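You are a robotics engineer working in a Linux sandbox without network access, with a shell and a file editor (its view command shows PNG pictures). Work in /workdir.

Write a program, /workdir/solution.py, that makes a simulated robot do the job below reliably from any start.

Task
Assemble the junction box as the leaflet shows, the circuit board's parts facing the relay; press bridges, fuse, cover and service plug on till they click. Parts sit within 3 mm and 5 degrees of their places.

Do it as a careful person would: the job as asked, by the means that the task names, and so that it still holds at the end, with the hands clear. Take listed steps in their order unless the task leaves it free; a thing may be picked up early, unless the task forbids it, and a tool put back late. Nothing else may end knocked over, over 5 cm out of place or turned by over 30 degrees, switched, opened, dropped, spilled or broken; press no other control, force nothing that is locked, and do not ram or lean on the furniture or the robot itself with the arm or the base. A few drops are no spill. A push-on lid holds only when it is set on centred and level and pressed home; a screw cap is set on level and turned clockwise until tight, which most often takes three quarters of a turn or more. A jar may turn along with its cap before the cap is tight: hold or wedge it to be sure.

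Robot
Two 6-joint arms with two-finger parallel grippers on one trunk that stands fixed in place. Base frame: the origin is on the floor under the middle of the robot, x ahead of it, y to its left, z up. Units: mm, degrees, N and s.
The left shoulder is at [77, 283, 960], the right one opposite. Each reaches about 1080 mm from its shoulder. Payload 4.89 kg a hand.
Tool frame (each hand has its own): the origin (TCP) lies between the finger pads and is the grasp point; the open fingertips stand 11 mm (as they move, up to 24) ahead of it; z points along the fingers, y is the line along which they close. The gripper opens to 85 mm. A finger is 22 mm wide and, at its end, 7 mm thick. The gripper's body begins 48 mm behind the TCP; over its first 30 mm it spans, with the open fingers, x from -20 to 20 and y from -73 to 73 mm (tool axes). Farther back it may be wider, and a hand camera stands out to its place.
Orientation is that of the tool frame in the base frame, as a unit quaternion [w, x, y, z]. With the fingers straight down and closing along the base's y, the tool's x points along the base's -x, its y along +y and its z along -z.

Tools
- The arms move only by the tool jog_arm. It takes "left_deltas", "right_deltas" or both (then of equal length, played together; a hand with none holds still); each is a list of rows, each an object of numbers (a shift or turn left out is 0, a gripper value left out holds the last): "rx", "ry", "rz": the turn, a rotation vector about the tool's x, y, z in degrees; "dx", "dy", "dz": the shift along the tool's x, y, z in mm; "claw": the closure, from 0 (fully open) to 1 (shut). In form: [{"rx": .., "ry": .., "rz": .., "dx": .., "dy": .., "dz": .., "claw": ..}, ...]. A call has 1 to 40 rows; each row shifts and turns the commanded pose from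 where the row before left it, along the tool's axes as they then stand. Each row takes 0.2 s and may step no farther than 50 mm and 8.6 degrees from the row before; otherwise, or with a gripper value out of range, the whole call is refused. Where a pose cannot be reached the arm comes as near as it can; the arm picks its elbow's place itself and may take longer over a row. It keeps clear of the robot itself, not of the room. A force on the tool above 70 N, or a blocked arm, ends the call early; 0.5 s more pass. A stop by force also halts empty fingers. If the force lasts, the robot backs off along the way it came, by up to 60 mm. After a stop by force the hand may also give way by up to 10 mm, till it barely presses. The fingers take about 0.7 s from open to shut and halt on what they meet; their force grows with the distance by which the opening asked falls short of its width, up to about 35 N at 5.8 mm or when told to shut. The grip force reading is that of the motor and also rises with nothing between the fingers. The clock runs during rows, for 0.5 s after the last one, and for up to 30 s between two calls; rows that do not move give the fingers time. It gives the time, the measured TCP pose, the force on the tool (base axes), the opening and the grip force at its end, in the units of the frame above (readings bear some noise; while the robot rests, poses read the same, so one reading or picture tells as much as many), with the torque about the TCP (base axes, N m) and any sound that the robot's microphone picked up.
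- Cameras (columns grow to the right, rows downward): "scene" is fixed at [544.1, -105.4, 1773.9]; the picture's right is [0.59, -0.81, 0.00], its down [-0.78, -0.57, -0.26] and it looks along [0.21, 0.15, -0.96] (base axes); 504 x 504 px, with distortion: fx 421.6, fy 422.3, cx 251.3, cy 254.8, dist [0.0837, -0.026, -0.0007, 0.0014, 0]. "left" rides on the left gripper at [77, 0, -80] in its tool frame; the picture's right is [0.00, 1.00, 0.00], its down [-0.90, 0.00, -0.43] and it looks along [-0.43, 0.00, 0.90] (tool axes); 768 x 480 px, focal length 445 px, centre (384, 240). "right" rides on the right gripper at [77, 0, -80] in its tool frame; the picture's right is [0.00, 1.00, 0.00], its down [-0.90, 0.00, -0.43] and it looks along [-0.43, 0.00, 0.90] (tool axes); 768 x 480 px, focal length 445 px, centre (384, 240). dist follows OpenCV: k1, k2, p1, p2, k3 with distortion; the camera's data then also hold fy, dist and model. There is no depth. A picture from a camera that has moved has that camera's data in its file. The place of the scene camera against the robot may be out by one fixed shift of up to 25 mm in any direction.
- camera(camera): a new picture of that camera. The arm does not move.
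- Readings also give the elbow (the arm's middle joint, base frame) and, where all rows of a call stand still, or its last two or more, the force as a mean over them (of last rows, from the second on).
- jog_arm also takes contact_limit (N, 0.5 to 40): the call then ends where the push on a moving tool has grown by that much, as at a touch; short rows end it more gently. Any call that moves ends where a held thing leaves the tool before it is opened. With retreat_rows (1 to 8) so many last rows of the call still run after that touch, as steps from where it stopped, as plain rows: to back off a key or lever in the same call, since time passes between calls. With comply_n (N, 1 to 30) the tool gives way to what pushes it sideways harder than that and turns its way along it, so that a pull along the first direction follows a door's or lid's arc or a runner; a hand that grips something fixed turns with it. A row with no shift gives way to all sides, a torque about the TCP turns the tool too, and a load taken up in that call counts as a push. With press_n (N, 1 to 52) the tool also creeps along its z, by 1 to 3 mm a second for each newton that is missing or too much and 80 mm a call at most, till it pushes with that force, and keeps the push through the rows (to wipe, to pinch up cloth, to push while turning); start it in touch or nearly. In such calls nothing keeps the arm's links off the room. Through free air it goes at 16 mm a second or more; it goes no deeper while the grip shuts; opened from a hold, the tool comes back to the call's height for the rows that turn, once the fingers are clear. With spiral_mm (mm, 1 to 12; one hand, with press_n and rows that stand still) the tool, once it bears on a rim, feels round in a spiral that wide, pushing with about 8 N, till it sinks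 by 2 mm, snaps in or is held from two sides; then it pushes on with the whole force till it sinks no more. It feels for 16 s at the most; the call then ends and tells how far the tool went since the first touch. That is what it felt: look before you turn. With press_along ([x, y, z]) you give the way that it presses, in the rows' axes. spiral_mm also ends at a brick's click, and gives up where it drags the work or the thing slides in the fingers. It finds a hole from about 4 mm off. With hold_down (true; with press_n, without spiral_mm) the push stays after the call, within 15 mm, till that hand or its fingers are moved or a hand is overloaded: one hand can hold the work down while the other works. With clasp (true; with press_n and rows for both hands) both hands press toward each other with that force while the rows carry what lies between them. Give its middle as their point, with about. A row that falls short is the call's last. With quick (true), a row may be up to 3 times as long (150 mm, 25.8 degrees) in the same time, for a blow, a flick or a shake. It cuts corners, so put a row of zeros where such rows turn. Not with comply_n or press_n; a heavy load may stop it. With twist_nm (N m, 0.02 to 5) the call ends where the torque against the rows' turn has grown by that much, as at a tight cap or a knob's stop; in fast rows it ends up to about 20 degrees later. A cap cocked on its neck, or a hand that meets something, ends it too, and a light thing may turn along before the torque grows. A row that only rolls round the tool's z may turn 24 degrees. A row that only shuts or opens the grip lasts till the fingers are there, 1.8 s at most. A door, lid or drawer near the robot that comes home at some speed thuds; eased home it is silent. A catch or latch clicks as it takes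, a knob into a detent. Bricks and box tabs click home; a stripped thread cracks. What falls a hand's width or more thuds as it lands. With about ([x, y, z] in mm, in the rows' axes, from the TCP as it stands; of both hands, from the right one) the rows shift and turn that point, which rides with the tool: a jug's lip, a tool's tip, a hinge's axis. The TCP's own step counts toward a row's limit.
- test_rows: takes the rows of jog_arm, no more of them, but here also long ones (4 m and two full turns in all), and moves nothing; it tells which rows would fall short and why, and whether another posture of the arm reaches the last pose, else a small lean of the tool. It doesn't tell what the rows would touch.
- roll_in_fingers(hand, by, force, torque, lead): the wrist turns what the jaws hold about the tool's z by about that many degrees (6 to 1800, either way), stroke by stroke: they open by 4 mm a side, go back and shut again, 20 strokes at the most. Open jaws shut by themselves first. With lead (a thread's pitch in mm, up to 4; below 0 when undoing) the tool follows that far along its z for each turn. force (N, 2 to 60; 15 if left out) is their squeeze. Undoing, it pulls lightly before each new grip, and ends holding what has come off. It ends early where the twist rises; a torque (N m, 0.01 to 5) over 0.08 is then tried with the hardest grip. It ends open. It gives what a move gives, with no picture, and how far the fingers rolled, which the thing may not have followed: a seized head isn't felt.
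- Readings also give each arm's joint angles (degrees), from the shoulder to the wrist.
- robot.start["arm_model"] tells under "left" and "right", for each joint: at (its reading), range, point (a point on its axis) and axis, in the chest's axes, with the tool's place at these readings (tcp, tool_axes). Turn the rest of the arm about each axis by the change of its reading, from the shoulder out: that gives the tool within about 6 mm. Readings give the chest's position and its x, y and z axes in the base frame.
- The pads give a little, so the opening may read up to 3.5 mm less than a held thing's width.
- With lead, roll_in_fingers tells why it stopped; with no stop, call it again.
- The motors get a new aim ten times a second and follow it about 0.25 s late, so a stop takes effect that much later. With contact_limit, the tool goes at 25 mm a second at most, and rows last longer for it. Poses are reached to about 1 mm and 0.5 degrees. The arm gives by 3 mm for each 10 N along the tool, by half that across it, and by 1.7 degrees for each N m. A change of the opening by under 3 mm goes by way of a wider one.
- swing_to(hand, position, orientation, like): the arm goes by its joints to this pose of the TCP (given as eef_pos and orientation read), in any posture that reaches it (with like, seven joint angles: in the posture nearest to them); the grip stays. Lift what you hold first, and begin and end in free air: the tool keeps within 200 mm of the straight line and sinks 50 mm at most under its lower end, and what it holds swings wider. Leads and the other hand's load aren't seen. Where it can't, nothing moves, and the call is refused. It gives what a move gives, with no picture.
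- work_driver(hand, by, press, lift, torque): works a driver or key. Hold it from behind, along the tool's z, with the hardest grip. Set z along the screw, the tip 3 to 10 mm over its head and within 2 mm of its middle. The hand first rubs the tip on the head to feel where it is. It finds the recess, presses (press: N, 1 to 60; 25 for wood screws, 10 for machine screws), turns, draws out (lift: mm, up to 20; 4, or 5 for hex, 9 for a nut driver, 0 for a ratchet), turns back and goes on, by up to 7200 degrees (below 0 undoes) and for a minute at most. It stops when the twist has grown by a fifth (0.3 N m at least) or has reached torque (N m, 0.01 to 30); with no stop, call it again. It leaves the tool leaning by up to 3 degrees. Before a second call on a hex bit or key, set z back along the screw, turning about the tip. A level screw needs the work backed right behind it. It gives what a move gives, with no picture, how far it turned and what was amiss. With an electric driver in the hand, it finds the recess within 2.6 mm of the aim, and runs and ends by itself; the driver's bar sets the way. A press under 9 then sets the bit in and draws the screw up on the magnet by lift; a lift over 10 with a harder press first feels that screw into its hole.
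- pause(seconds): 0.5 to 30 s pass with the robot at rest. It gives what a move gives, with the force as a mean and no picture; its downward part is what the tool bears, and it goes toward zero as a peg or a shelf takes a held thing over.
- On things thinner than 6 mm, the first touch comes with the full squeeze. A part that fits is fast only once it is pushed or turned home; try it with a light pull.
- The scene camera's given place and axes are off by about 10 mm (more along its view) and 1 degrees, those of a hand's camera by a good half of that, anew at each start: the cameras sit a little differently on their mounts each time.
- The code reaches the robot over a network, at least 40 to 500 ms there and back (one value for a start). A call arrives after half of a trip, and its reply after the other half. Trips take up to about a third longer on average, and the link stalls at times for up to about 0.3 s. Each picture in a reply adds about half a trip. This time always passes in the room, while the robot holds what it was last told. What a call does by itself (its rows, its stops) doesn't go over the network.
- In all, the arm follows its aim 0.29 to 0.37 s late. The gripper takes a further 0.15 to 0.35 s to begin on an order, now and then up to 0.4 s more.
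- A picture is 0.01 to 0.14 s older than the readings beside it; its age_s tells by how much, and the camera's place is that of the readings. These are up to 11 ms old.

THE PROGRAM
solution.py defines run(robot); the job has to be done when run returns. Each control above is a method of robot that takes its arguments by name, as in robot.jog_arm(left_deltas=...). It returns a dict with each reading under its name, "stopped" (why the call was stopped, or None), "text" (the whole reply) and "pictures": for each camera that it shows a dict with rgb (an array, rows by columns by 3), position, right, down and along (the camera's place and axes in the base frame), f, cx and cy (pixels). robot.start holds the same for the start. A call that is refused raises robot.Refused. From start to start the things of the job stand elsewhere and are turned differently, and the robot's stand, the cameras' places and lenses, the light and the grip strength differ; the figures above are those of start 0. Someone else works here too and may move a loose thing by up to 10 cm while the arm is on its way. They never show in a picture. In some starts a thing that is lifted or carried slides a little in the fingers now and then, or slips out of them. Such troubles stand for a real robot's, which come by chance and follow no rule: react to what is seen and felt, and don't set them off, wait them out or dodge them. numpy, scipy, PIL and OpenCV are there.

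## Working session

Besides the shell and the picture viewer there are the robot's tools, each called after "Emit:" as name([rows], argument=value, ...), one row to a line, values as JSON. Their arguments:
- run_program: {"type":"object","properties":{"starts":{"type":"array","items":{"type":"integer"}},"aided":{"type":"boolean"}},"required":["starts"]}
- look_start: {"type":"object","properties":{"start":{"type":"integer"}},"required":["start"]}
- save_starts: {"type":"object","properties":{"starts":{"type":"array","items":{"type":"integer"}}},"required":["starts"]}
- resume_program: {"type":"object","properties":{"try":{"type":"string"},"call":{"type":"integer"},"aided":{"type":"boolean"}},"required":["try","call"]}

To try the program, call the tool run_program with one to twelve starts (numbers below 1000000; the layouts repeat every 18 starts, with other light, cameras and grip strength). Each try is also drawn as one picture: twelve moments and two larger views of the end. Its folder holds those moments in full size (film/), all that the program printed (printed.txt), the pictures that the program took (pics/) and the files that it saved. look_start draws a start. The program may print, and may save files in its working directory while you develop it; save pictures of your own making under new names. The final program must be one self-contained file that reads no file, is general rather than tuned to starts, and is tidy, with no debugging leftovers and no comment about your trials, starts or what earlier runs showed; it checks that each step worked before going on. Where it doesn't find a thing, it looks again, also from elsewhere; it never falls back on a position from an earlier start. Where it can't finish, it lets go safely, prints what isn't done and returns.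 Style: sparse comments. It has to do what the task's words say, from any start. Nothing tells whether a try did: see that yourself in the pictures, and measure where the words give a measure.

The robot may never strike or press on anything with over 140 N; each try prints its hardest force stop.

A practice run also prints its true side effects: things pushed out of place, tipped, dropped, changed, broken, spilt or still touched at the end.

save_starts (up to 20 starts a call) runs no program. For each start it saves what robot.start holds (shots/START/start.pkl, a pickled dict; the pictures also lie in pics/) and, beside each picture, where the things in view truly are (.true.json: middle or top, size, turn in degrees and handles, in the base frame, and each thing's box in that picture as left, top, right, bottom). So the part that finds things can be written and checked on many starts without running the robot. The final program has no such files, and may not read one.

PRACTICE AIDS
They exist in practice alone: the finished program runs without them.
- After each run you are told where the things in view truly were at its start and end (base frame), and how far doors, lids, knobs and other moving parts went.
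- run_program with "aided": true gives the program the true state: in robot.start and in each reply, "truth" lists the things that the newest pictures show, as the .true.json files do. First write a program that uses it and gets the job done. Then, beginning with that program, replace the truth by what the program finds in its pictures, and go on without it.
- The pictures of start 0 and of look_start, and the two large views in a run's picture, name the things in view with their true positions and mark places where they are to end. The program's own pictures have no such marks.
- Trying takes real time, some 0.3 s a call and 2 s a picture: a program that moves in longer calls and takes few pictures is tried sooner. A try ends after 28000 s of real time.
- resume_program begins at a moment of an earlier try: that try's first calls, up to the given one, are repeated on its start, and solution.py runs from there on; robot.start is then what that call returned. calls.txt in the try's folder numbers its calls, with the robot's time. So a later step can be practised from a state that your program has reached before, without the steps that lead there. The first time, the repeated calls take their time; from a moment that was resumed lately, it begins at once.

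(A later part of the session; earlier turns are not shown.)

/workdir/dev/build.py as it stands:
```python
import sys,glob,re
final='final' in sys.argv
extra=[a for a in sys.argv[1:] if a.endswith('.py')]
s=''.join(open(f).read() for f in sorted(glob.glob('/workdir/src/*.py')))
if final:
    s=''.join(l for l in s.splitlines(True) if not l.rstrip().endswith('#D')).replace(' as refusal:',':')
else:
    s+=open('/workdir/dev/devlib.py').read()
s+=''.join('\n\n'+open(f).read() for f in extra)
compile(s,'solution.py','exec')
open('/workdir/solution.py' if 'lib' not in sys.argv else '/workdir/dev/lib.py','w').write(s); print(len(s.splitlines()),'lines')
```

```bash
cd /workdir; cat src/4_job.py
```

```text
# ---------------------------------------------------------------- what stands on the bench

SMALL = (CONTACTOR, BRIDGE, FUSE, RESISTOR, RELAY, PLUG, HOLDER)
REACH = np.array([330.0, -750.0]), np.array([1200.0, 750.0])
BENCH_GUESS = 740.0


class Bench:
    """The things seen so far, and the room that they leave."""

    def __init__(self):
        self.floor = BENCH_GUESS
        self.base = None
        self.loose = []
        self.fitted = {}        # seat: the part's pose on the base

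    @property
    def things(self):
        fitted = [Thing(seat.kind, self.base.T @ T) for seat, T in self.fitted.items()]
        return [thing for thing in (self.base, *fitted, *self.loose) if thing]

    def shapes(self, but=()):
        return [(thing.kind.boxes, thing.T) for thing in self.things if thing not in but and thing.kind is not COVER]

    def all_of(self, kind):
        return sorted((thing for thing in self.loose if thing.kind is kind), key=lambda thing: -thing.score)

    def room(self, poses, balls, but=(), floor=True):
        """The least distance between balls that ride on these poses and anything else."""
        centres = np.vstack([apply(T, balls[:, :3]) for T in poses])
        radii = np.tile(balls[:, 3], len(poses))
        least = (centres[:, 2] - radii).min() - self.floor if floor else np.inf
        for thing in self.things:
            near = norm(centres - thing.middle, axis=1) < thing.kind.radius + radii + 30
            if near.any() and thing not in but:
                least = min(least, (distance(thing.kind.boxes, apply(inv(thing.T), centres[near])) - radii[near]).min() - thing.blur)
        return least

    def wanted(self):
        """The kinds that still have to be somewhere on the bench, once for each part."""
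        return [HOLDER if seat.kind is BOARD else seat.kind for seat in SEATS if seat not in self.fitted]

    def note(self, view, seen, kinds, low, high):
        """Takes in what a picture shows, and doubts what it should show but does not."""
        for old in [thing for thing in self.loose if thing.kind in kinds]:
            again = [new for new in seen if new.kind is old.kind and norm(new.middle - old.middle) < min(old.kind.radius, 30)]
            if again:
                new = again[0]
                seen.remove(new)
                if new.score > old.score - 0.15:
                    flip = new.kind.symmetric and apart(old.T, new.T)[1] > 90
                    old.T = new.T @ pose(yaw=180 * flip)
                old.score = max(old.score, new.score)
            elif ((low + 40 < old.middle[:2]) & (old.middle[:2] < high - 40)).all() \
                    and view.sees(apply(old.T, old.kind.points), 12, self.shapes([old])).all():
                old.score -= 0.25
        self.loose = [thing for thing in self.loose if thing.score > 0.3] + seen
        for kind in kinds:
            for thing in self.all_of(kind)[self.wanted().count(kind):]:
                if thing.score < 0.7:
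                    self.loose.remove(thing)

    def note_large(self, view):
        """Notes the leaflet and the cover; gives what looks like the base."""
        leaflets = self.all_of(LEAFLET) + spot_leaflet(view, self.floor, *REACH)
        self.loose = [thing for thing in self.loose if thing.kind is not LEAFLET] + sorted(leaflets, key=lambda thing: -thing.score)[:1]
        hidden = [hull for thing in self.all_of(LEAFLET) for hull in hulls(thing, 10)]
        if COVER in self.wanted():
            self.note(view, spot_cover(view, self.floor, *REACH, hidden), [COVER], *REACH)
        return spot_base(view, self.floor, *REACH, hidden)

    def note_small(self, view, low, high):
        kinds = [kind for kind in SMALL if kind in self.wanted()]
        hidden = [hull for thing in self.things if thing.kind not in SMALL or thing not in self.loose for hull in hulls(thing, 3)]
        self.note(view, spot_parts(view, kinds, self.floor, low, high, hidden), kinds, low, high)

    def note_near(self, view, at):
        if COVER in self.wanted():
            self.note(view, spot_cover(view, self.floor, at - 320, at + 320), [COVER], at - 320, at + 320)
        self.note_small(view, at - 190, at + 190)


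# ---------------------------------------------------------------- ways to hold a part

@dataclass
class Grip:
    T: np.ndarray           # the tool's pose on the part
    width: float
    depth: float            # from the fingertips to the part's top
    cost: float


def grips(kind):
    found = []
    for (rank, (turn, width, y, foot, top)), flip, tilt in product(enumerate(kind.grips), (0, 180), range(-56, 57, 8)):
        tip = foot + 11 * abs(np.sin(np.radians(tilt)))
        middle = (tip + top) / 2
        T = pose(0, y, middle, turn + flip) @ downward(0, tilt) @ pose(z=(middle - tip) / np.cos(np.radians(tilt)) - fingertip(width))
        depth = -apply(inv(T), kind.points)[:, 2].min() + fingertip(width)
        found.append(Grip(T, width, depth, abs(tilt) + 2 * (tilt < 0) + 25 * rank))
    return sorted(found, key=lambda grip: grip.cost)


@dataclass
class Plan:
    thing: Thing
    T: np.ndarray           # where the part is
    arm: Arm
    grip: Grip
    opening: float
    goal: np.ndarray        # the part's pose: on the base if direct, else on the bench
    direct: bool
    cost: float


# ---------------------------------------------------------------- the job

class Job:
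    def __init__(self, robot):
        readings = dict(robot.start)
        self.arms = [Arm(robot, side, readings) for side in ("left", "right")]
        self.bench = Bench()
        _STATE["job"] = self  #D

    # ------------------------------------------------------------ moving

    def route(self, arm, goal):
        """Waypoints up, over and down to the goal, as low as the things on the way allow."""
        balls = hand_balls(arm.gap)
        if arm.held:
            balls = np.vstack([balls, np.c_[apply(arm.held.T, arm.held.kind.skin[:, :3]), arm.held.kind.skin[:, 3]]])
        start, margin = arm.aim, 12.0
        needs = [min(margin, self.bench.room([T], balls) - 1.5) for T in (start, goal)]

        def clear(A, B, need):
            poses = arm.line(A, B, np.linspace(0, 1, int(arm.steps(A, B, 10, 5)) + 2))
            return all(arm.reaches(T) for T in poses[1:]) and self.bench.room(poses, balls) >= need

        def raised(T, level, slant):
            inward = (arm.shoulder - T[:3, 3]) * [1, 1, 0]
            return shifted(T, *(level - T[2, 3]) * (slant * inward / norm(inward) + [0, 0, 1]))

        if clear(start, goal, max(min(needs), 4) if apart(start, goal)[0] < 130 else margin):
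            return [goal]
        for back, rise, slant in sorted(product((0, 90, 180, 280), (0, 15, 30, 50, 75, 105, 140, 190, 260), (0, 0.7)),
                                        key=lambda way: 0.4 * way[0] + way[1] + 20 * way[2]):
            level = max(start[2, 3], goal[2, 3]) + rise
            points = [start, raised(start, level, slant), raised(goal, level, slant), goal]
            if back:
                points.insert(2, shifted(arm.line(*points[1:3], [0.5])[0], x=-back))
            if all(clear(A, B, need) for A, B, need in zip(points, points[1:], [needs[0], *[margin] * (len(points) - 3), needs[1]])):
                return [B for A, B in zip(points, points[1:]) if max(apart(A, B)) > 0.01]
        raise Trouble(f"no free way for the {arm.side} arm")

    def move(self, arm, goal):
        for other in self.arms:
            if other is not arm and apart(other.aim, other.rest)[0] > 30:
                other.travel(self.route(other, other.rest))
        arm.travel(self.route(arm, goal), 30 if arm.held else 42)

    # ------------------------------------------------------------ looking round

    def overview(self):
        """Pictures of the whole bench, from high over it."""
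        views = []
        for arm in self.arms:
            for x, y, tilt in ((560, 390, -20), (740, 390, -5), (740, 130, -5), (560, 130, -20)):
                T = aimed(np.array([x, y * arm.outward, self.bench.floor + 420]), 0, tilt, 0)
                self.move(arm, T)
                views.append((arm, arm.look()))
        return views

    def survey(self):
        bench = self.bench
        for arm in self.arms:
            arm.travel([arm.rest])
        views = self.overview()
        bases = [base for _, view in views for base in bench.note_large(view)]
        if not bases:
            raise Trouble("the base was not found")
        bench.base = max(bases, key=lambda base: base.score)
        self.calibrate()
        bench.loose = []
        for arm, view in views:
            view.T = view.given @ arm.mount
            bench.note_large(view)
        for _, view in views:
            bench.note_small(view, *REACH)
        log_things(bench)  #D

    def calibrate(self):
        """Finds how the hand cameras sit, and the base's pose, from its lettering seen from all round."""
        bench, views = self.bench, []
        for arm in self.arms[::-1]:
            target = apply(bench.base.T, [0, 0, 20])
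            heading = arm.posture(shifted(downward(0), *target))[2]
            for turn, tilts, reach in ((0, (-22,), 340), (0, (18,), 260), (-80, (0, -20), 250), (-150, (-22, -35), 270),
                                       (80, (12, -5, -20), 300), (150, (-5, -22, -35), 250)):
                for tilt in tilts:
                    T = aimed(target, heading + turn, tilt, reach)
                    if arm.reaches(T, 10) and bench.room([T], hand_balls(WIDEST)) > 30:
                        self.move(arm, T)
                        views.append((arm, arm.look()))
                        break
        guess, x = bench.base.T, np.zeros(16)
        scales = np.array([8, 8, 8, .6, .6, .6] * 2 + [20, 20, 20, 5])

        def solution(x):
            return {arm: screw(x[6 * k:6 * k + 6]) for k, arm in enumerate(self.arms)}, guess @ pose(*x[12:])

        def misses(x):
            mounts, base = solution(x)
            return np.concatenate([(view.project(apply(base, LETTERS[k]), view.given @ mounts[arm])[0] - pixel) / 0.4
                                   for arm, view, k, pixel in seen] + [x / scales])

        for slack in (26, 5):
            seen = [(arm, view, *letter) for arm, view in views for letter in read_letters(view, bench.base.T, slack=slack)[0].items()]
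            if min(sum(sight[0] is arm for sight in seen) for arm in self.arms) < 8:
                raise Trouble("the base's lettering was not read")
            result = least_squares(misses, x, loss="soft_l1", x_scale=scales)
            x = result.x
            mounts, bench.base.T = solution(x)
            for arm, view in views:
                arm.mount = mounts[arm]
                view.T = view.given @ arm.mount
        log("calibration", len(views), len(seen), x.round(2), "rms", (0.4 * result.fun[:-16].std()).round(2))  #D
        if np.median(abs(result.fun[:-16])) > 2:
            raise Trouble("the pictures of the base do not agree")
        bench.floor = bench.base.T[2, 3]

    # ------------------------------------------------------------ planning

    def takes(self, arm, grip, T, but):
        """The opening with which the arm can take a part at T or let go of it there, if any."""
        tool = T @ grip.T
        if arm.reaches(tool, 2) and arm.reaches(shifted(tool, z=25)):
            poses = [tool @ pose(z=-back) for back in (0, 10, 25, 45, 70)]
            for play in (18, 12, 7):
                gap = min(grip.width + play, WIDEST)
                if self.bench.room(poses, hand_balls(gap), but, floor=False) > 2 and self.bench.room(poses[:1], hand_balls(gap)[-12:], but) > 5:
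                    return gap
        return None

    def direct_plans(self, thing, T, seat, most):
        base = self.bench.base.T
        for arm, grip in product(self.arms, grips(seat.kind)):
            if grip.cost <= most and (opening := self.takes(arm, grip, T, [thing])):
                for goal in [seat.T @ pose(yaw=turn) for turn in ((0, 180) if seat.kind.symmetric else (0,))]:
                    if self.takes(arm, grip, base @ goal, [thing]):
                        ends = [arm.posture(P @ grip.T) for P in (T, base @ goal)]
                        strain = sum(max(stretch - 700, 0) / 15 + abs(roll) / 60 for stretch, roll, _ in ends)
                        strain += abs(ends[0][1] - ends[1][1]) / 60 + (grip.width + 18 - opening) / 2
                        yield Plan(thing, T, arm, grip, opening, goal, True, grip.cost + strain)

    def plan(self, thing, T, seat):
        """Straight to the seat if an arm can do that, else by way of a free place on the bench."""
        plans = list(self.direct_plans(thing, T, seat, 45 if seat.kind is BOARD else 18))
        if plans or seat.kind is BOARD:
            return min(plans, key=lambda plan: plan.cost, default=None)
        picks = [(arm, grip, opening) for grip, arm in product(grips(thing.kind), self.arms) if (opening := self.takes(arm, grip, T, [thing]))]
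        ball = np.array([[0, 0, 20, thing.kind.radius]])
        places = [pose(x, y, self.bench.floor) for x, y in product(range(480, 841, 40), range(-440, 441, 40))]
        places = [P for P in places if self.bench.room([P], ball, [thing], floor=False) > 29]
        places.sort(key=lambda P: apart(P, T)[0] + 0.7 * apart(P, self.bench.base.T)[0])
        for (arm, grip, opening), place, turn in product(picks[:6], places[:60], (0, 45, -45, 90, -90)):
            goal = place @ pose(yaw=yaw_of(T) + turn)
            if self.takes(arm, grip, goal, [thing]) and any(plan.cost < 12 for plan in self.direct_plans(thing, goal, seat, 0)):
                return Plan(thing, T, arm, grip, opening, goal, False, grip.cost + 50)
        return None

    def look_at(self, target, reach=260):
        """A picture of a point, by whichever arm gets there most easily."""
        options = [(arm, aimed(target, arm.posture(shifted(downward(0), *target))[2] + turn, tilt, reach))
                   for tilt, turn in product((0, 15, -15, 30), (0, 40, -40))
                   for arm in sorted(self.arms, key=lambda arm: norm(arm.shoulder - target))]
        for arm, T in options:
            if arm.reaches(T, 15) and self.bench.room([T], hand_balls(WIDEST)) > 20:
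                self.move(arm, T)
                return arm.look()
        raise Trouble("no place to look from")

    def choose(self, seat):
        """The best plan for any of the loose parts that suit the seat."""
        bench = self.bench
        count = sum(other.kind is seat.kind and other not in bench.fitted for other in SEATS)
        if seat.kind is BOARD:
            options = [(holder, self.board_in(holder)) for holder in bench.all_of(HOLDER)[:1]]
        else:
            options = [(thing, thing.T) for thing in bench.all_of(seat.kind)[:count]]
        plans = [plan for thing, T in options if (plan := self.plan(thing, T, seat))]
        if not plans:
            raise Trouble(f"no {seat.kind.name} " + ("can be reached" if options else "was found"))
        return min(plans, key=lambda plan: plan.cost)

    def board_in(self, holder):
        """The board's pose in its holder, turned the way that its white connector shows."""
        view = self.look_at(holder.middle)
        self.bench.note_near(view, holder.middle[:2])
        connector = np.array(list(product((-23, -16, -9), (-6.9,), (23, 26, 29))) + list(product((-23, -16, -9), (-5.5, -3.5), (31,))))
        found = []
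        for turn in (0, 180):
            T = holder.T @ pose(z=4, yaw=turn)
            T, share = fit([view], BOARD, T, T, [3, 1, 0, 3, 0, 2], [(HOLDER.boxes[:1], holder.T)])
            points = apply(T, connector)
            white = view.sample(view.mask("white"), view.project(points)[0][None])[0] * view.sees(points, others=[(BOARD.boxes[:1], T)])
            found.append((white.mean(), share, T))
            log("   board", turn, white.mean(), share, brief(T))  #D
        white, share, T = max(found, key=lambda option: option[0])
        if white < 0.2 or share < 0.4:
            raise Trouble("the circuit board was not made out")
        return T

    # ------------------------------------------------------------ picking up

    def measure(self, plan, kind, T, views):
        """The part's pose from close pictures; it has to be about where it was."""
        others = self.bench.shapes([plan.thing]) + ([(HOLDER.boxes[:1], plan.thing.T)] if kind is BOARD else [])
        found, share = fit(views, kind, T, T, [3, 1.5, 0, 3, 0, 2] if kind is BOARD else [3, 3, 0, 0, 0, 2], others)
        log("   measured", brief(found), "share", share, "moved", brief(inv(T) @ found))  #D
        if share < 0.55:
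            plan.thing.score = min(plan.thing.score, 0.6)
            raise Trouble(f"the {kind.name} is not where it was")
        return found

    def pick(self, plan, kind):
        arm, grip, bench, T = plan.arm, plan.grip, self.bench, plan.T

        def tool(back):
            level = pose(yaw=yaw_of(T)) @ grip.T
            level[:3, 3] = apply(T @ grip.T, [0, 0, 15]) - level[:3, 2] * 15
            return level @ pose(z=-back)

        backs = [back for back in ((170, 140, 110, 80) if kind is COVER else (110, 90, 70, 50))
                 if arm.reaches(tool(back)) and bench.room([tool(back)], hand_balls(WIDEST)) > 10]
        self.move(arm, tool(backs[0] if backs else grip.depth + 20))
        views = [arm.look()]
        bench.note_near(views[0], T[:2, 3])
        T = self.measure(plan, kind, T, views)
        arm.open_to(plan.opening)
        arm.settle(tool(grip.depth + 10))
        views.append(arm.look())
        T = self.measure(plan, kind, self.measure(plan, kind, T, views[1:]), views)
        if apart(arm.aim, tool(grip.depth + 10))[0] > 1:
            arm.settle(tool(grip.depth + 8))
        reply = arm.creep(tool(0), 4, 6)
        if reply["stopped"] and apart(arm.T, tool(0))[0] > 3:
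            raise Trouble(f"the fingers met something on the way to the {kind.name}")
        arm.open_to(0)
        log("   gap", arm.gap, "force", arm.force, "off", brief(inv(tool(0)) @ arm.T))  #D
        if not grip.width - 4 < arm.gap < grip.width + 2.5:
            raise Trouble(f"the {kind.name} was not gripped")
        # The fingers centre the part and square it up.
        held = inv(grip.T)
        held[[0, 2], 3] = (inv(arm.T) @ T)[[0, 2], 3]
        arm.held = Thing(kind, held)
        arm.first_seen = held
        arm.first_seen = self.seen_in_hand(arm, arm.look())
        if kind is not BOARD and plan.thing in bench.loose:
            bench.loose.remove(plan.thing)
        reply = arm.creep(shifted(arm.aim, z=22), 4)
        log("   lifted", reply["stopped"], arm.gap, arm.force)  #D
        if reply["stopped"]:
            raise Trouble(f"the {kind.name} was not lifted")
        self.seen_in_hand(arm, arm.look())

    def seen_in_hand(self, arm, view):
        """How the part seems to sit in the fingers."""
        pads = pose(z=fingertip(arm.gap) - 8)
        T, share = fit([view], arm.held.kind, view.tool @ arm.first_seen, view.tool @ pads, [3, .4, 3, 0, 3, 0])
        seen = inv(view.tool) @ T
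        log("   hold", brief(inv(pads) @ seen @ inv(arm.first_seen) @ pads), "share", share, "gap", arm.gap, truth_held(arm))  #D
        return seen

    def check_base(self, arm, view):
        """Corrects the base's pose by the lettering that shows."""
        bench = self.bench
        others = bench.shapes([bench.base])
        if arm.held and arm.held.kind is not COVER:
            others.append((arm.held.kind.boxes, view.tool @ arm.held.T))
        letters, due = read_letters(view, bench.base.T, others)
        if letters:
            def misses(x):
                T = bench.base.T @ pose(x[0], x[1], 0, x[2])
                return np.concatenate([(view.project(apply(T, LETTERS[k]))[0] - pixel) / 0.6 for k, pixel in letters.items()] + [x / [.5, .5, .15]])
            x = least_squares(misses, np.zeros(3)).x
            bench.base.T = bench.base.T @ pose(x[0], x[1], 0, x[2])
        log("   base", len(letters), "of", due, x if letters else "")  #D

    # ------------------------------------------------------------ putting down

    def let_go(self, arm, opening, depth):
        arm.open_to(opening)
        arm.held = None
        arm.creep(arm.aim @ pose(z=-depth - 12), 5)

    def set_down(self, plan, goal):
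        arm = plan.arm
        self.move(arm, shifted(goal, z=15) @ inv(arm.held.T))
        arm.creep(shifted(goal, z=-6) @ inv(arm.held.T), 2, 4)
        log("   set down", brief(inv(goal) @ arm.T @ arm.held.T))  #D
        if arm.held.kind is not BOARD:
            self.bench.loose.append(Thing(arm.held.kind, goal, 0.9))
        self.let_go(arm, plan.opening, plan.grip.depth)

    def insert(self, plan, seat):
        arm, bench = plan.arm, self.bench

        def tool(height, aside=0.0):
            return shifted(bench.base.T @ plan.goal @ pose(x=aside), z=height) @ inv(arm.held.T)

        def height():
            return (inv(bench.base.T @ plan.goal) @ arm.T @ arm.held.T)[2, 3]

        def state(name, reply):  #D
            log("  ", name, brief(inv(bench.base.T @ plan.goal) @ arm.T @ arm.held.T), arm.force, arm.gap, (reply["stopped"] or "")[15:75], reply.get("heard"))  #D
        self.move(arm, tool(seat.entry + (50 if seat.kind is COVER else 18)))
        view = arm.look()
        self.seen_in_hand(arm, view)
        self.check_base(arm, view)
        for aside in (0, 2, -2, 4, -4):
            arm.settle(tool(seat.entry + 6, aside))
            reply = arm.creep(tool(-3, aside), 1.5, 10)
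            state("down", reply)  #D
            if height() < seat.entry - 3:
                break
            arm.creep(tool(seat.entry + 6, aside), 3)
        else:
            raise Trouble(f"the {seat.name} does not go in")
        if seat.clicks:
            for limit in (20, 30, 40):
                if reply.get("heard"):
                    break
                reply = arm.creep(tool(-16, aside), 1.5, limit)
                state(f"press {limit}", reply)  #D
        self.seen_in_hand(arm, arm.look())
        bench.fitted[seat] = plan.goal
        self.let_go(arm, plan.grip.width + 12, plan.grip.depth)
        self.move(arm, arm.aim @ pose(z=-70))
        arm.open_to(WIDEST)
        view = arm.look()
        self.check_base(arm, view)
        S = bench.base.T @ plan.goal
        T, share = fit([view], seat.kind, S, S, [2, 2, 2, 0, 0, 2], [shape for shape in bench.shapes() if shape[0] is not seat.kind.boxes])
        log("   seated", brief(inv(S) @ T), share)  #D

    def install(self, seat):
        for attempt in range(5):
            plan = None
            try:
                while seat not in self.bench.fitted:
                    plan = self.choose(seat)
                    log(seat.name, plan.arm.side, "grip", plan.grip.cost, "direct" if plan.direct else "staged", brief(plan.T))  #D
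                    self.pick(plan, seat.kind)
                    if plan.direct:
                        self.insert(plan, seat)
                    else:
                        self.set_down(plan, plan.goal)
                return
            except Trouble as trouble:
                print("TROUBLE", seat.name, trouble)
                arm = plan and plan.arm
                if arm:
                    log("   at", brief(arm.T), arm.gap, arm.force)  #D
                    arm.look()
                    if arm.held and arm.gap > plan.grip.width - 1.2:
                        self.set_down(plan, plan.T)
                    lost, arm.held = arm.held, None
                    arm.open_to(max(arm.gap, plan.opening))
                    arm.creep(arm.aim @ pose(z=-40), 6)
                    if lost:
                        self.look_at(arm.T[:3, 3] * [1, 1, 0] + [0, 0, self.bench.floor])
                        log("   lost", [t for t in _STATE["truth"] if seat.kind.name in t["name"]])  #D
                if attempt or not plan or lost:
                    for _, view in self.overview():
                        self.bench.note_large(view)
                        self.bench.note_small(view, *REACH)
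                    log_things(self.bench)  #D
        raise Trouble(seat.name)


def run(robot):
    job = Job(robot)
    try:
        job.survey()
        for seat in SEATS:
            job.install(seat)
    except Trouble as trouble:
        print("GAVE UP", trouble)
    for arm in job.arms:
        job.move(arm, arm.rest)
```

```bash
cd /workdir; cat dev/show.py; cat dev/t_plan.py; ls runs; ls runs/013* | head -30
```

```text
"""show.py RUN [o] idx... : montage of looks (o = overlay model)"""
import sys,glob,pickle,os
sys.path.insert(0,os.path.dirname(__file__))
from lib import *
KINDS={k.name:k for k in (CONTACTOR,BRIDGE,FUSE,RESISTOR,RELAY,BOARD,PLUG,COVER,BASE,HOLDER,LEAFLET)}
_c={}
def load(run,k):
    r,_,st=str(run).partition("."); d=glob.glob(f"/workdir/runs/{int(r):03d}_start{st or chr(42)}")[0]
    if d not in _c: _c[d]=(pickle.load(open(d+'/meta.pkl','rb')),[f for f in sorted(glob.glob(d+'/pics/*.png'),key=lambda f:int(os.path.basename(f).split('_')[0])) if not os.path.basename(f).startswith('000')])
    meta,files=_c[d]; m=meta[k]; G=m['given']
    pic=dict(rgb=cv2.imread(files[k+len(files)-len(meta)])[:,:,::-1],right=G[:3,0],down=G[:3,1],along=G[:3,2],position=G[:3,3],f=m['focal'],cx=384,cy=240)
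    mount=m['mount']
    if (mount==np.eye(4)).all(): mount=next((x['mount'] for x in meta if x['side']==m['side'] and (x['mount']!=np.eye(4)).any()),mount)
    v=View(pic,mount); v.tool=m['tool']; v.gap=m['gap']; v.blockers=[(finger_boxes(m['gap']),v.tool)]; v.meta=m
    v.things=[Thing(KINDS[n],T,s) for n,T,s in m['things'] or []]; v.held=m['held'] and Thing(KINDS[m['held'][0]],m['held'][1])
    return v
def draw(v,things,S=1,gamma=1):
    im=cv2.resize((255*(v.rgb/255)**gamma).astype(np.uint8)[:,:,::-1].copy(),None,fx=S,fy=S,interpolation=cv2.INTER_CUBIC)
    for t,c in things:
        for h in hulls(t):
            px,d=v.project(h)
            if d.min()>15: cv2.polylines(im,[cv2.convexHull((((px+.5)*S-.5)*16).round().astype(np.int32))],True,c,1,cv2.LINE_AA,4)
    return im
def montage(ims,cols,out='/workdir/tmp/a.png'):
    ims=ims+[ims[0]*0]*(-len(ims)%cols)
    cv2.imwrite(out,np.vstack([np.hstack(ims[i:i+cols]) for i in range(0,len(ims),cols)]))
if __name__=='__main__':
    o='o' in sys.argv; z='z' in sys.argv; ims=[]; run=sys.argv[1]
    for a in sys.argv[2:]:
        if a in 'oz': continue
        if ':' in a: run,a=a.split(':')
        v=load(run,int(a)); th=[(t,(0,255,0)) for t in v.things]+([(Thing(v.held.kind,v.tool@v.held.T),(255,0,255))] if v.held else [])
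        im=draw(v,th if o else [],2 if z else 1,.8)
        if z: im=im[300:960,384:1152].copy()
        cv2.putText(im,f'{run}:{a}',(5,22),0,.7,(0,0,255),2); ims.append(im)
    montage(ims,2 if len(ims)<=6 else 3)
import sys,pickle,json,time
from lib import *
N={'junction box base':BASE,'black contactor':CONTACTOR,'blue relay':RELAY,'gold resistor':RESISTOR,'green circuit board':BOARD,'board holder':HOLDER,'white fuse':FUSE,'copper bridge':BRIDGE,'clear cover':COVER,'orange service plug':PLUG,'leaflet':LEAFLET}
class R: pass
def world(i):
    r=R(); r.start=pickle.load(open(f'shots/{i}/start.pkl','rb')); job=Job(r); b=job.bench; seen={}
    for k in range(i,78,18):
      for cam in ('scene','left','right'):
        for t in json.load(open(f'shots/{k}/pics/000_{cam}.true.json'))['things']:
            if t['name'] in N: seen[t['name'],round(t['centre'][0]/8),round(t['centre'][1]/8)]=t
    for t in seen.values():
        k=N[t['name']]; T=pose(*t['centre'][:2],740,t['yaw'])
        if k is LEAFLET: T=T@pose(y=-t['size'][1]/2)
        if k is BOARD: continue
        if k is HOLDER: b.loose.append(Thing(BOARD,T@pose(z=4),1)); 
        if k is BASE: b.base=Thing(k,T)
        else: b.loose.append(Thing(k,T,1,8*(k is LEAFLET)))
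    return job
if __name__=='__main__':
  for i in map(int,sys.argv[1:]):
    job=world(i); b=job.bench; out=[]; t0=time.time()
    for seat in SEATS:
        if seat.kind is BOARD: h=b.all_of(HOLDER)[0]; b.loose.remove(h)
        c=[(job.plan(t,seat),t) for t in b.all_of(seat.kind)]
        ok=[x for x in c if x[0]]
        if not ok: out.append(f'{seat.name[:5]}:NONE{c[0][1].T[:2,3].round() if c else ""}'); continue
        p,t=min(ok,key=lambda x:x[0].cost); out.append(f"{seat.name[:3]}:{p.arm.side[0]}{p.grip.cost:.0f}{'' if p.direct else '*'}{'' if p.opening>=p.grip.width+18 else '/%d'%(p.opening-p.grip.width)}")
        b.loose.remove(t); b.fitted[seat]=seat.T
    print(i,*out,round(time.time()-t0,1))
002_start3
003_start17
004_start17
005_start17
006_start17
010_start17
011_start17
012_start17
013_start0
013_start1
013_start2
013_start3
013_start4
013_start5
runs/013_start0:
calls.txt
film
film.png
meta.pkl
pics
printed.txt
solution.py

runs/013_start1:
calls.txt
film
film.png
meta.pkl
pics
printed.txt
solution.py

runs/013_start2:
calls.txt
film
film.png
meta.pkl
pics
printed.txt
solution.py

runs/013_start3:
calls.txt
film
```

View /workdir/start0/pics/000_scene.png

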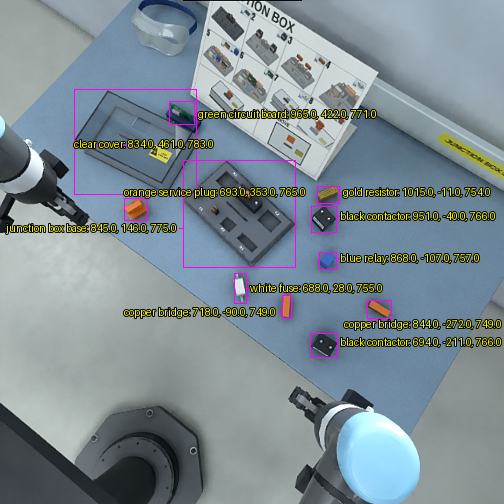

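```bash
cd /workdir; python3 dev/build.py && tail -42 solution.py | head -12
```

```text
1309 lines
    for arm in job.arms:
        job.move(arm, arm.rest)


import pickle as _pk, time as _time
_STATE = {"n": 0, "meta": [], "robot": None, "truth": {}}
np.set_printoptions(suppress=True, linewidth=200, precision=2)


def log(*a):
    print(*[round(float(x), 2) if isinstance(x, (float, np.floating)) else x for x in a], flush=True, file=_STATE.setdefault("log", None) or _STATE.update(log=open("log.txt", "w")) or _STATE["log"])
```

Emit:
run_program(starts=[6,7,8,9,10,11,12,13,14,15,16], aided=true)

```text
start 6: the program ran to its end; ended at 532 s after 271 calls; force stops 0; side effects: none; picture: runs/014_start6/film.png
truly, at the start (base frame, mm): junction box base middle [700.0, 109.0, 775.0], turned 175.0 degrees; black contactor middle [495.0, 113.0, 766.0], turned -174.0 degrees; black contactor middle [633.0, -124.0, 766.0], turned 5.0 degrees; blue relay middle [553.0, -14.0, 757.0], turned -158.0 degrees; gold resistor middle [541.0, -183.0, 754.0], turned -88.0 degrees; green circuit board middle [789.0, 265.0, 771.0], turned -88.0 degrees; white fuse middle [762.0, -79.0, 755.0], turned -43.0 degrees; copper bridge middle [566.0, -71.0, 749.0], turned -4.0 degrees; copper bridge middle [730.0, -197.0, 749.0], turned 118.0 degrees; clear cover middle [625.0, 389.0, 783.0], turned 59.0 degrees; orange service plug middle [802.0, 484.0, 765.0], turned -107.0 degrees; board holder middle [794.0, 266.0, 748.0], turned -88.0 degrees
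truly, at the end (base frame, mm): junction box base middle [699.0, 109.0, 775.0], turned 174.0 degrees; black contactor middle [770.0, 67.0, 774.0], turned 175.0 degrees; black contactor middle [621.0, 81.0, 774.0], turned -6.0 degrees; blue relay middle [696.0, 153.0, 765.0], turned 174.0 degrees; gold resistor middle [628.0, 160.0, 762.0], turned -5.0 degrees; green circuit board middle [700.0, 121.0, 775.0], turned 174.0 degrees; white fuse middle [773.0, 146.0, 775.0], turned -6.0 degrees; copper bridge middle [741.0, 70.0, 800.0], turned -6.0 degrees; copper bridge middle [651.0, 79.0, 800.0], turned 174.0 degrees; clear cover middle [699.0, 109.0, 792.0], turned 174.0 degrees; orange service plug middle [696.0, 74.0, 815.0], turned 175.0 degrees

start 7: the program ran to its end; ended at 539 s after 275 calls; force stops 0; side effects: none; picture: runs/014_start7/film.png
truly, at the start (base frame, mm): junction box base middle [625.0, 50.0, 775.0], turned -90.0 degrees; black contactor middle [602.0, -282.0, 766.0], turned 12.0 degrees; black contactor middle [756.0, -115.0, 766.0], turned 18.0 degrees; blue relay middle [532.0, -175.0, 757.0], turned -69.0 degrees; gold resistor middle [796.0, 63.0, 754.0], turned 53.0 degrees; green circuit board middle [730.0, 339.0, 771.0], turned -80.0 degrees; white fuse middle [513.0, -263.0, 755.0], turned -101.0 degrees; copper bridge middle [686.0, -321.0, 749.0], turned 165.0 degrees; copper bridge middle [645.0, -160.0, 749.0], turned -111.0 degrees; clear cover middle [557.0, 362.0, 783.0], turned -74.0 degrees; orange service plug middle [470.0, 39.0, 765.0], turned 88.0 degrees; board holder middle [734.0, 340.0, 748.0], turned -80.0 degrees
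truly, at the end (base frame, mm): junction box base middle [627.0, 52.0, 775.0], turned -90.0 degrees; black contactor middle [663.0, 126.0, 774.0], turned 90.0 degrees; black contactor middle [662.0, -24.0, 774.0], turned 90.0 degrees; blue relay middle [583.0, 44.0, 765.0], turned -90.0 degrees; gold resistor middle [583.0, -23.0, 762.0], turned 90.0 degrees; green circuit board middle [616.0, 51.0, 775.0], turned -90.0 degrees; white fuse middle [584.0, 122.0, 775.0], turned -90.0 degrees; copper bridge middle [662.0, 6.0, 800.0], turned -90.0 degrees; copper bridge middle [663.0, 97.0, 800.0], turned -90.0 degrees; clear cover middle [627.0, 52.0, 792.0], turned -90.0 degrees; orange service plug middle [662.0, 51.0, 815.0], turned 90.0 degrees

start 8: the program ran to its end; ended at 849 s after 352 calls; force stops 0; side effects: none; picture: runs/014_start8/film.png
truly, at the start (base frame, mm): junction box base middle [750.0, -45.0, 775.0], turned -70.0 degrees; black contactor middle [951.0, -160.0, 766.0], turned -10.0 degrees; black contactor middle [808.0, -274.0, 766.0], turned 154.0 degrees; blue relay middle [957.0, -333.0, 757.0], turned 105.0 degrees; gold resistor middle [738.0, -453.0, 754.0], turned -88.0 degrees; green circuit board middle [929.0, 248.0, 771.0], turned -104.0 degrees; white fuse middle [726.0, -272.0, 755.0], turned 53.0 degrees; copper bridge middle [603.0, -136.0, 749.0], turned 81.0 degrees; copper bridge middle [616.0, -251.0, 749.0], turned -62.0 degrees; clear cover middle [775.0, 263.0, 783.0], turned -105.0 degrees; orange service plug middle [622.0, 275.0, 765.0], turned 30.0 degrees
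truly, at the end (base frame, mm): junction box base middle [740.0, -46.0, 775.0], turned -72.0 degrees; black contactor middle [797.0, -106.0, 774.0], turned -72.0 degrees; black contactor middle [751.0, 36.0, 774.0], turned 108.0 degrees; blue relay middle [698.0, -68.0, 767.0], turned 108.0 degrees; gold resistor middle [721.0, -131.0, 762.0], turned -72.0 degrees; green circuit board middle [891.0, 264.0, 747.0], turned -110.0 degrees; white fuse middle [677.0, 7.0, 775.0], turned 108.0 degrees; copper bridge middle [760.0, 8.0, 800.0], turned 108.0 degrees; copper bridge middle [787.0, -79.0, 800.0], turned -72.0 degrees; clear cover middle [775.0, 263.0, 783.0], turned -105.0 degrees; orange service plug middle [622.0, 275.0, 765.0], turned 30.0 degrees
TROUBLE contactor K2 the right arm was stopped: stopped in row 13 (right hand): the held thing left the tool; the commanded pose is now the measured one
TROUBLE circuit board the circuit board does not go in
TROUBLE circuit board the circuit board was not made out
TROUBLE circuit board the circuit board was not made out
TROUBLE circuit board the circuit board was not made out
TROUBLE circuit board the circuit board was not made out
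GAVE UP circuit board

start 9: the program ran to its end; ended at 841 s after 376 calls; force stops 0; side effects: none; picture: runs/014_start9/film.png
truly, at the start (base frame, mm): junction box base middle [692.0, 25.0, 775.0], turned 165.0 degrees; black contactor middle [712.0, -172.0, 766.0], turned -158.0 degrees; black contactor middle [831.0, -187.0, 766.0], turned -125.0 degrees; blue relay middle [516.0, -48.0, 757.0], turned 170.0 degrees; gold resistor middle [500.0, -240.0, 754.0], turned 95.0 degrees; green circuit board middle [805.0, 217.0, 771.0], turned -70.0 degrees; white fuse middle [622.0, 185.0, 755.0], turned 45.0 degrees; copper bridge middle [530.0, -170.0, 749.0], turned -121.0 degrees; copper bridge middle [713.0, -275.0, 749.0], turned -168.0 degrees; clear cover middle [659.0, 387.0, 783.0], turned -100.0 degrees; orange service plug middle [497.0, 66.0, 765.0], turned -85.0 degrees; board holder middle [810.0, 219.0, 748.0], turned -70.0 degrees
truly, at the end (base frame, mm): junction box base middle [692.0, 25.0, 775.0], turned 165.0 degrees; black contactor middle [755.0, -27.0, 774.0], turned 165.0 degrees; black contactor middle [610.0, 10.0, 774.0], turned -14.0 degrees; blue relay middle [695.0, 70.0, 765.0], turned 166.0 degrees; gold resistor middle [629.0, 86.0, 762.0], turned 166.0 degrees; green circuit board middle [759.0, 203.0, 743.0], turned -66.0 degrees; white fuse middle [770.0, 50.0, 775.0], turned -14.0 degrees; copper bridge middle [639.0, 3.0, 800.0], turned 165.0 degrees; copper bridge middle [727.0, -20.0, 800.0], turned 165.0 degrees; clear cover middle [659.0, 387.0, 783.0], turned -100.0 degrees; orange service plug middle [497.0, 66.0, 765.0], turned -85.0 degrees
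TROUBLE contactor K1 the contactor is not where it was
TROUBLE contactor K1 the contactor is not where it was
TROUBLE contactor K2 the right arm was stopped: stopped in row 9 (right hand): the held thing left the tool; the commanded pose is now the measured one
TROUBLE circuit board the left arm was stopped: stopped in row 9 (left hand): the held thing left the tool; the commanded pose is now the measured one
TROUBLE circuit board the circuit board was not made out
TROUBLE circuit board no circuit board was found
TROUBLE circuit board no circuit board was found
TROUBLE circuit board no circuit board was found
GAVE UP circuit board

start 10: the program ran to its end; ended at 799 s after 406 calls; force stops 0; side effects: none; picture: runs/014_start10/film.png
truly, at the start (base frame, mm): junction box base middle [599.0, 34.0, 775.0], turned 8.0 degrees; black contactor middle [834.0, 45.0, 766.0], turned -168.0 degrees; black contactor middle [741.0, -177.0, 766.0], turned 40.0 degrees; blue relay middle [638.0, -272.0, 757.0], turned -14.0 degrees; gold resistor middle [569.0, -297.0, 754.0], turned -68.0 degrees; green circuit board middle [832.0, 239.0, 771.0], turned -72.0 degrees; white fuse middle [670.0, -423.0, 755.0], turned -69.0 degrees; copper bridge middle [593.0, -149.0, 749.0], turned 166.0 degrees; copper bridge middle [530.0, -228.0, 749.0], turned -15.0 degrees; clear cover middle [680.0, 321.0, 783.0], turned -78.0 degrees; orange service plug middle [525.0, 232.0, 765.0], turned -80.0 degrees; board holder middle [836.0, 240.0, 748.0], turned -72.0 degrees
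truly, at the end (base frame, mm): junction box base middle [601.0, 35.0, 775.0], turned 8.0 degrees; black contactor middle [671.0, 80.0, 774.0], turned -172.0 degrees; black contactor middle [522.0, 59.0, 774.0], turned 8.0 degrees; blue relay middle [616.0, -7.0, 765.0], turned 7.0 degrees; gold resistor middle [682.0, 2.0, 762.0], turned 8.0 degrees; green circuit board middle [603.0, 23.0, 775.0], turned 8.0 degrees; white fuse middle [538.0, -18.0, 775.0], turned 8.0 degrees; copper bridge middle [641.0, 76.0, 800.0], turned -173.0 degrees; copper bridge middle [551.0, 63.0, 800.0], turned 8.0 degrees; clear cover middle [601.0, 35.0, 792.0], turned 8.0 degrees; orange service plug middle [596.0, 70.0, 815.0], turned -172.0 degrees
TROUBLE bridge at K1 the bridge was not lifted
TROUBLE bridge at K2 the left arm was stopped: stopped in row 1 (left hand): the held thing left the tool; the commanded pose is now the measured one
TROUBLE bridge at K2 the bridge is not where it was
TROUBLE fuse the fuse does not go in

start 11: the program ran to its end; ended at 655 s after 338 calls; force stops 0; side effects: none; picture: runs/014_start11/film.png
truly, at the start (base frame, mm): junction box base middle [779.0, -53.0, 775.0], turned -112.0 degrees; black contactor middle [612.0, -389.0, 766.0], turned 8.0 degrees; black contactor middle [587.0, -521.0, 766.0], turned -43.0 degrees; blue relay middle [584.0, 77.0, 757.0], turned -164.0 degrees; gold resistor middle [560.0, -2.0, 754.0], turned 145.0 degrees; green circuit board middle [865.0, 181.0, 771.0], turned -96.0 degrees; white fuse middle [774.0, -287.0, 755.0], turned -98.0 degrees; copper bridge middle [837.0, -297.0, 749.0], turned -26.0 degrees; copper bridge middle [615.0, -65.0, 749.0], turned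 -18.0 degrees; clear cover middle [724.0, 258.0, 783.0], turned -84.0 degrees; orange service plug middle [570.0, 176.0, 765.0], turned 15.0 degrees; board holder middle [870.0, 180.0, 748.0], turned -96.0 degrees
truly, at the end (base frame, mm): junction box base middle [780.0, -52.0, 775.0], turned -112.0 degrees; black contactor middle [841.0, 5.0, 774.0], turned 68.0 degrees; black contactor middle [783.0, -134.0, 774.0], turned 68.0 degrees; blue relay middle [736.0, -42.0, 765.0], turned -112.0 degrees; gold resistor middle [711.0, -104.0, 762.0], turned -112.0 degrees; green circuit board middle [772.0, -48.0, 775.0], turned -112.0 degrees; white fuse middle [766.0, 30.0, 775.0], turned -112.0 degrees; copper bridge middle [829.0, -23.0, 800.0], turned 68.0 degrees; copper bridge middle [795.0, -107.0, 800.0], turned 68.0 degrees; clear cover middle [780.0, -52.0, 792.0], turned -112.0 degrees; orange service plug middle [812.0, -65.0, 815.0], turned 68.0 degrees
TROUBLE service plug the right arm was stopped: stopped in row 14 (right hand): the held thing left the tool; the commanded pose is now the measured one
TROUBLE service plug the right arm was stopped: stopped in row 10 (right hand): the held thing left the tool; the commanded pose is now the measured one

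start 12: the program ran to its end; ended at 600 s after 300 calls; force stops 0; side effects: none; picture: runs/014_start12/film.png
truly, at the start (base frame, mm): junction box base middle [753.0, -15.0, 775.0], turned -77.0 degrees; black contactor middle [807.0, -447.0, 766.0], turned 134.0 degrees; black contactor middle [890.0, -316.0, 766.0], turned 105.0 degrees; blue relay middle [702.0, -190.0, 757.0], turned 146.0 degrees; gold resistor middle [890.0, -370.0, 754.0], turned 6.0 degrees; green circuit board middle [919.0, 261.0, 771.0], turned -105.0 degrees; white fuse middle [916.0, 11.0, 755.0], turned 103.0 degrees; copper bridge middle [785.0, -220.0, 749.0], turned -180.0 degrees; copper bridge middle [710.0, -247.0, 749.0], turned 151.0 degrees; clear cover middle [738.0, 252.0, 783.0], turned 163.0 degrees; orange service plug middle [606.0, -33.0, 765.0], turned 109.0 degrees
truly, at the end (base frame, mm): junction box base middle [753.0, -17.0, 775.0], turned -77.0 degrees; black contactor middle [770.0, 65.0, 774.0], turned 103.0 degrees; black contactor middle [805.0, -82.0, 774.0], turned 103.0 degrees; blue relay middle [712.0, -35.0, 765.0], turned 103.0 degrees; gold resistor middle [727.0, -100.0, 762.0], turned 103.0 degrees; green circuit board middle [745.0, -19.0, 775.0], turned -77.0 degrees; white fuse middle [695.0, 41.0, 776.0], turned 103.0 degrees; copper bridge middle [777.0, 36.0, 800.0], turned -77.0 degrees; copper bridge middle [798.0, -53.0, 800.0], turned 103.0 degrees; clear cover middle [753.0, -17.0, 792.0], turned -77.0 degrees; orange service plug middle [787.0, -9.0, 815.0], turned 103.0 degrees
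TROUBLE contactor K1 the contactor is not where it was
TROUBLE contactor K1 the contactor is not where it was

start 13: the program ran to its end; ended at 574 s after 206 calls; force stops 0; side effects: none; picture: runs/014_start13/film.png
truly, at the start (base frame, mm): junction box base middle [751.0, 129.0, 775.0], turned -84.0 degrees; black contactor middle [1058.0, -75.0, 766.0], turned 35.0 degrees; black contactor middle [832.0, -157.0, 766.0], turned 81.0 degrees; blue relay middle [778.0, -188.0, 757.0], turned -173.0 degrees; gold resistor middle [678.0, -29.0, 754.0], turned 176.0 degrees; green circuit board middle [898.0, 333.0, 771.0], turned -75.0 degrees; white fuse middle [928.0, -229.0, 755.0], turned 144.0 degrees; copper bridge middle [624.0, 84.0, 749.0], turned -92.0 degrees; copper bridge middle [618.0, -114.0, 749.0], turned 50.0 degrees; clear cover middle [713.0, 417.0, 783.0], turned 10.0 degrees; orange service plug middle [899.0, 166.0, 765.0], turned 77.0 degrees; board holder middle [902.0, 334.0, 748.0], turned -75.0 degrees
truly, at the end (base frame, mm): junction box base middle [751.0, 129.0, 775.0], turned -84.0 degrees; black contactor middle [1058.0, -75.0, 766.0], turned 35.0 degrees; black contactor middle [833.0, -157.0, 766.0], turned 80.0 degrees; blue relay middle [778.0, -188.0, 757.0], turned -173.0 degrees; gold resistor middle [678.0, -29.0, 754.0], turned 176.0 degrees; green circuit board middle [898.0, 333.0, 771.0], turned -75.0 degrees; white fuse middle [928.0, -229.0, 755.0], turned 144.0 degrees; copper bridge middle [624.0, 84.0, 749.0], turned -92.0 degrees; copper bridge middle [618.0, -114.0, 749.0], turned 50.0 degrees; clear cover middle [713.0, 417.0, 783.0], turned 10.0 degrees; orange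 service plug middle [899.0, 166.0, 765.0], turned 77.0 degrees
TROUBLE contactor K1 no free way for the right arm
TROUBLE contactor K1 no free way for the right arm
TROUBLE contactor K1 no free way for the right arm
TROUBLE contactor K1 no free way for the right arm
TROUBLE contactor K1 no free way for the right arm
GAVE UP contactor K1

start 14: the program ran to its end; ended at 799 s after 372 calls; force stops 0; side effects: none; picture: runs/014_start14/film.png
truly, at the start (base frame, mm): junction box base middle [824.0, 112.0, 775.0], turned -98.0 degrees; black contactor middle [973.0, -32.0, 766.0], turned 170.0 degrees; black contactor middle [966.0, -115.0, 766.0], turned 98.0 degrees; blue relay middle [914.0, -186.0, 757.0], turned 63.0 degrees; gold resistor middle [747.0, -189.0, 754.0], turned -61.0 degrees; green circuit board middle [978.0, 378.0, 771.0], turned -75.0 degrees; white fuse middle [632.0, 80.0, 755.0], turned -99.0 degrees; copper bridge middle [783.0, -318.0, 749.0], turned -40.0 degrees; copper bridge middle [864.0, -93.0, 749.0], turned -104.0 degrees; clear cover middle [834.0, 415.0, 783.0], turned -88.0 degrees; orange service plug middle [673.0, 417.0, 765.0], turned -106.0 degrees
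truly, at the end (base frame, mm): junction box base middle [825.0, 114.0, 775.0], turned -98.0 degrees; black contactor middle [870.0, 183.0, 774.0], turned -98.0 degrees; black contactor middle [849.0, 35.0, 774.0], turned 83.0 degrees; blue relay middle [781.0, 111.0, 765.0], turned 82.0 degrees; gold resistor middle [772.0, 45.0, 762.0], turned -98.0 degrees; green circuit board middle [978.0, 378.0, 771.0], turned -75.0 degrees; white fuse middle [791.0, 189.0, 775.0], turned -98.0 degrees; copper bridge middle [853.0, 64.0, 800.0], turned 82.0 degrees; copper bridge middle [866.0, 154.0, 800.0], turned -98.0 degrees; clear cover middle [834.0, 415.0, 783.0], turned -88.0 degrees; orange service plug middle [673.0, 417.0, 765.0], turned -106.0 degrees
TROUBLE contactor K2 no free way for the right arm
TROUBLE bridge at K1 no free way for the right arm
TROUBLE bridge at K1 no free way for the right arm
TROUBLE bridge at K2 no free way for the right arm
TROUBLE circuit board no free way for the left arm
TROUBLE circuit board no free way for the left arm
TROUBLE circuit board no free way for the left arm
TROUBLE circuit board no free way for the left arm
TROUBLE circuit board no free way for the left arm
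GAVE UP circuit board

start 15: the program ran to its end; ended at 698 s after 357 calls; force stops 0; side effects: none; picture: runs/014_start15/film.png
truly, at the start (base frame, mm): junction box base middle [751.0, 37.0, 775.0], turned -22.0 degrees; black contactor middle [876.0, -202.0, 766.0], turned 74.0 degrees; black contactor middle [767.0, -327.0, 766.0], turned -66.0 degrees; blue relay middle [639.0, -253.0, 757.0], turned 160.0 degrees; gold resistor middle [627.0, -386.0, 754.0], turned 146.0 degrees; green circuit board middle [910.0, 317.0, 771.0], turned -95.0 degrees; white fuse middle [583.0, -164.0, 755.0], turned -106.0 degrees; copper bridge middle [797.0, -170.0, 749.0], turned 144.0 degrees; copper bridge middle [696.0, -259.0, 749.0], turned 47.0 degrees; clear cover middle [711.0, 330.0, 783.0], turned 90.0 degrees; orange service plug middle [558.0, -33.0, 765.0], turned -29.0 degrees
truly, at the end (base frame, mm): junction box base middle [756.0, 38.0, 775.0], turned -21.0 degrees; black contactor middle [839.0, 43.0, 774.0], turned -21.0 degrees; black contactor middle [699.0, 98.0, 774.0], turned -21.0 degrees; blue relay middle [748.0, -6.0, 765.0], turned 158.0 degrees; gold resistor middle [811.0, -30.0, 762.0], turned 158.0 degrees; green circuit board middle [752.0, 27.0, 775.0], turned -21.0 degrees; white fuse middle [675.0, 22.0, 775.0], turned -21.0 degrees; copper bridge middle [726.0, 87.0, 800.0], turned 159.0 degrees; copper bridge middle [811.0, 54.0, 800.0], turned -21.0 degrees; clear cover middle [756.0, 38.0, 792.0], turned -21.0 degrees; orange service plug middle [769.0, 71.0, 815.0], turned -21.0 degrees
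TROUBLE contactor K2 no free way for the right arm
TROUBLE relay the right arm was stopped: stopped in row 12 (right hand): the held thing left the tool; the commanded pose is now the measured one
TROUBLE relay the relay does not go in

start 16: the program ran to its end; ended at 399 s after 206 calls; force stops 0; side effects: none; picture: runs/014_start16/film.png
truly, at the start (base frame, mm): junction box base middle [771.0, -1.0, 775.0], turned -91.0 degrees; black contactor middle [855.0, -211.0, 766.0], turned 24.0 degrees; black contactor middle [768.0, -303.0, 766.0], turned 177.0 degrees; blue relay middle [765.0, -166.0, 757.0], turned 129.0 degrees; gold resistor middle [628.0, -63.0, 754.0], turned 95.0 degrees; green circuit board middle [912.0, 137.0, 771.0], turned -124.0 degrees; white fuse middle [913.0, 15.0, 755.0], turned 97.0 degrees; copper bridge middle [930.0, -289.0, 749.0], turned 81.0 degrees; copper bridge middle [690.0, -208.0, 749.0], turned -148.0 degrees; clear cover middle [765.0, 407.0, 783.0], turned 74.0 degrees; orange service plug middle [833.0, 212.0, 765.0], turned 86.0 degrees; board holder middle [916.0, 134.0, 748.0], turned -124.0 degrees
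truly, at the end (base frame, mm): junction box base middle [770.0, -1.0, 775.0], turned -91.0 degrees; black contactor middle [804.0, -77.0, 774.0], turned 89.0 degrees; black contactor middle [806.0, 72.0, 774.0], turned -91.0 degrees; blue relay middle [726.0, -9.0, 765.0], turned 89.0 degrees; gold resistor middle [725.0, -75.0, 762.0], turned 89.0 degrees; green circuit board middle [912.0, 137.0, 771.0], turned -124.0 degrees; white fuse middle [728.0, 69.0, 775.0], turned 89.0 degrees; copper bridge middle [804.0, -48.0, 800.0], turned 89.0 degrees; copper bridge middle [806.0, 43.0, 800.0], turned -91.0 degrees; clear cover middle [765.0, 407.0, 783.0], turned 74.0 degrees; orange service plug middle [833.0, 212.0, 765.0], turned 86.0 degrees
TROUBLE circuit board the circuit board is not where it was
TROUBLE circuit board no free way for the left arm
GAVE UP no free way for the left arm
```

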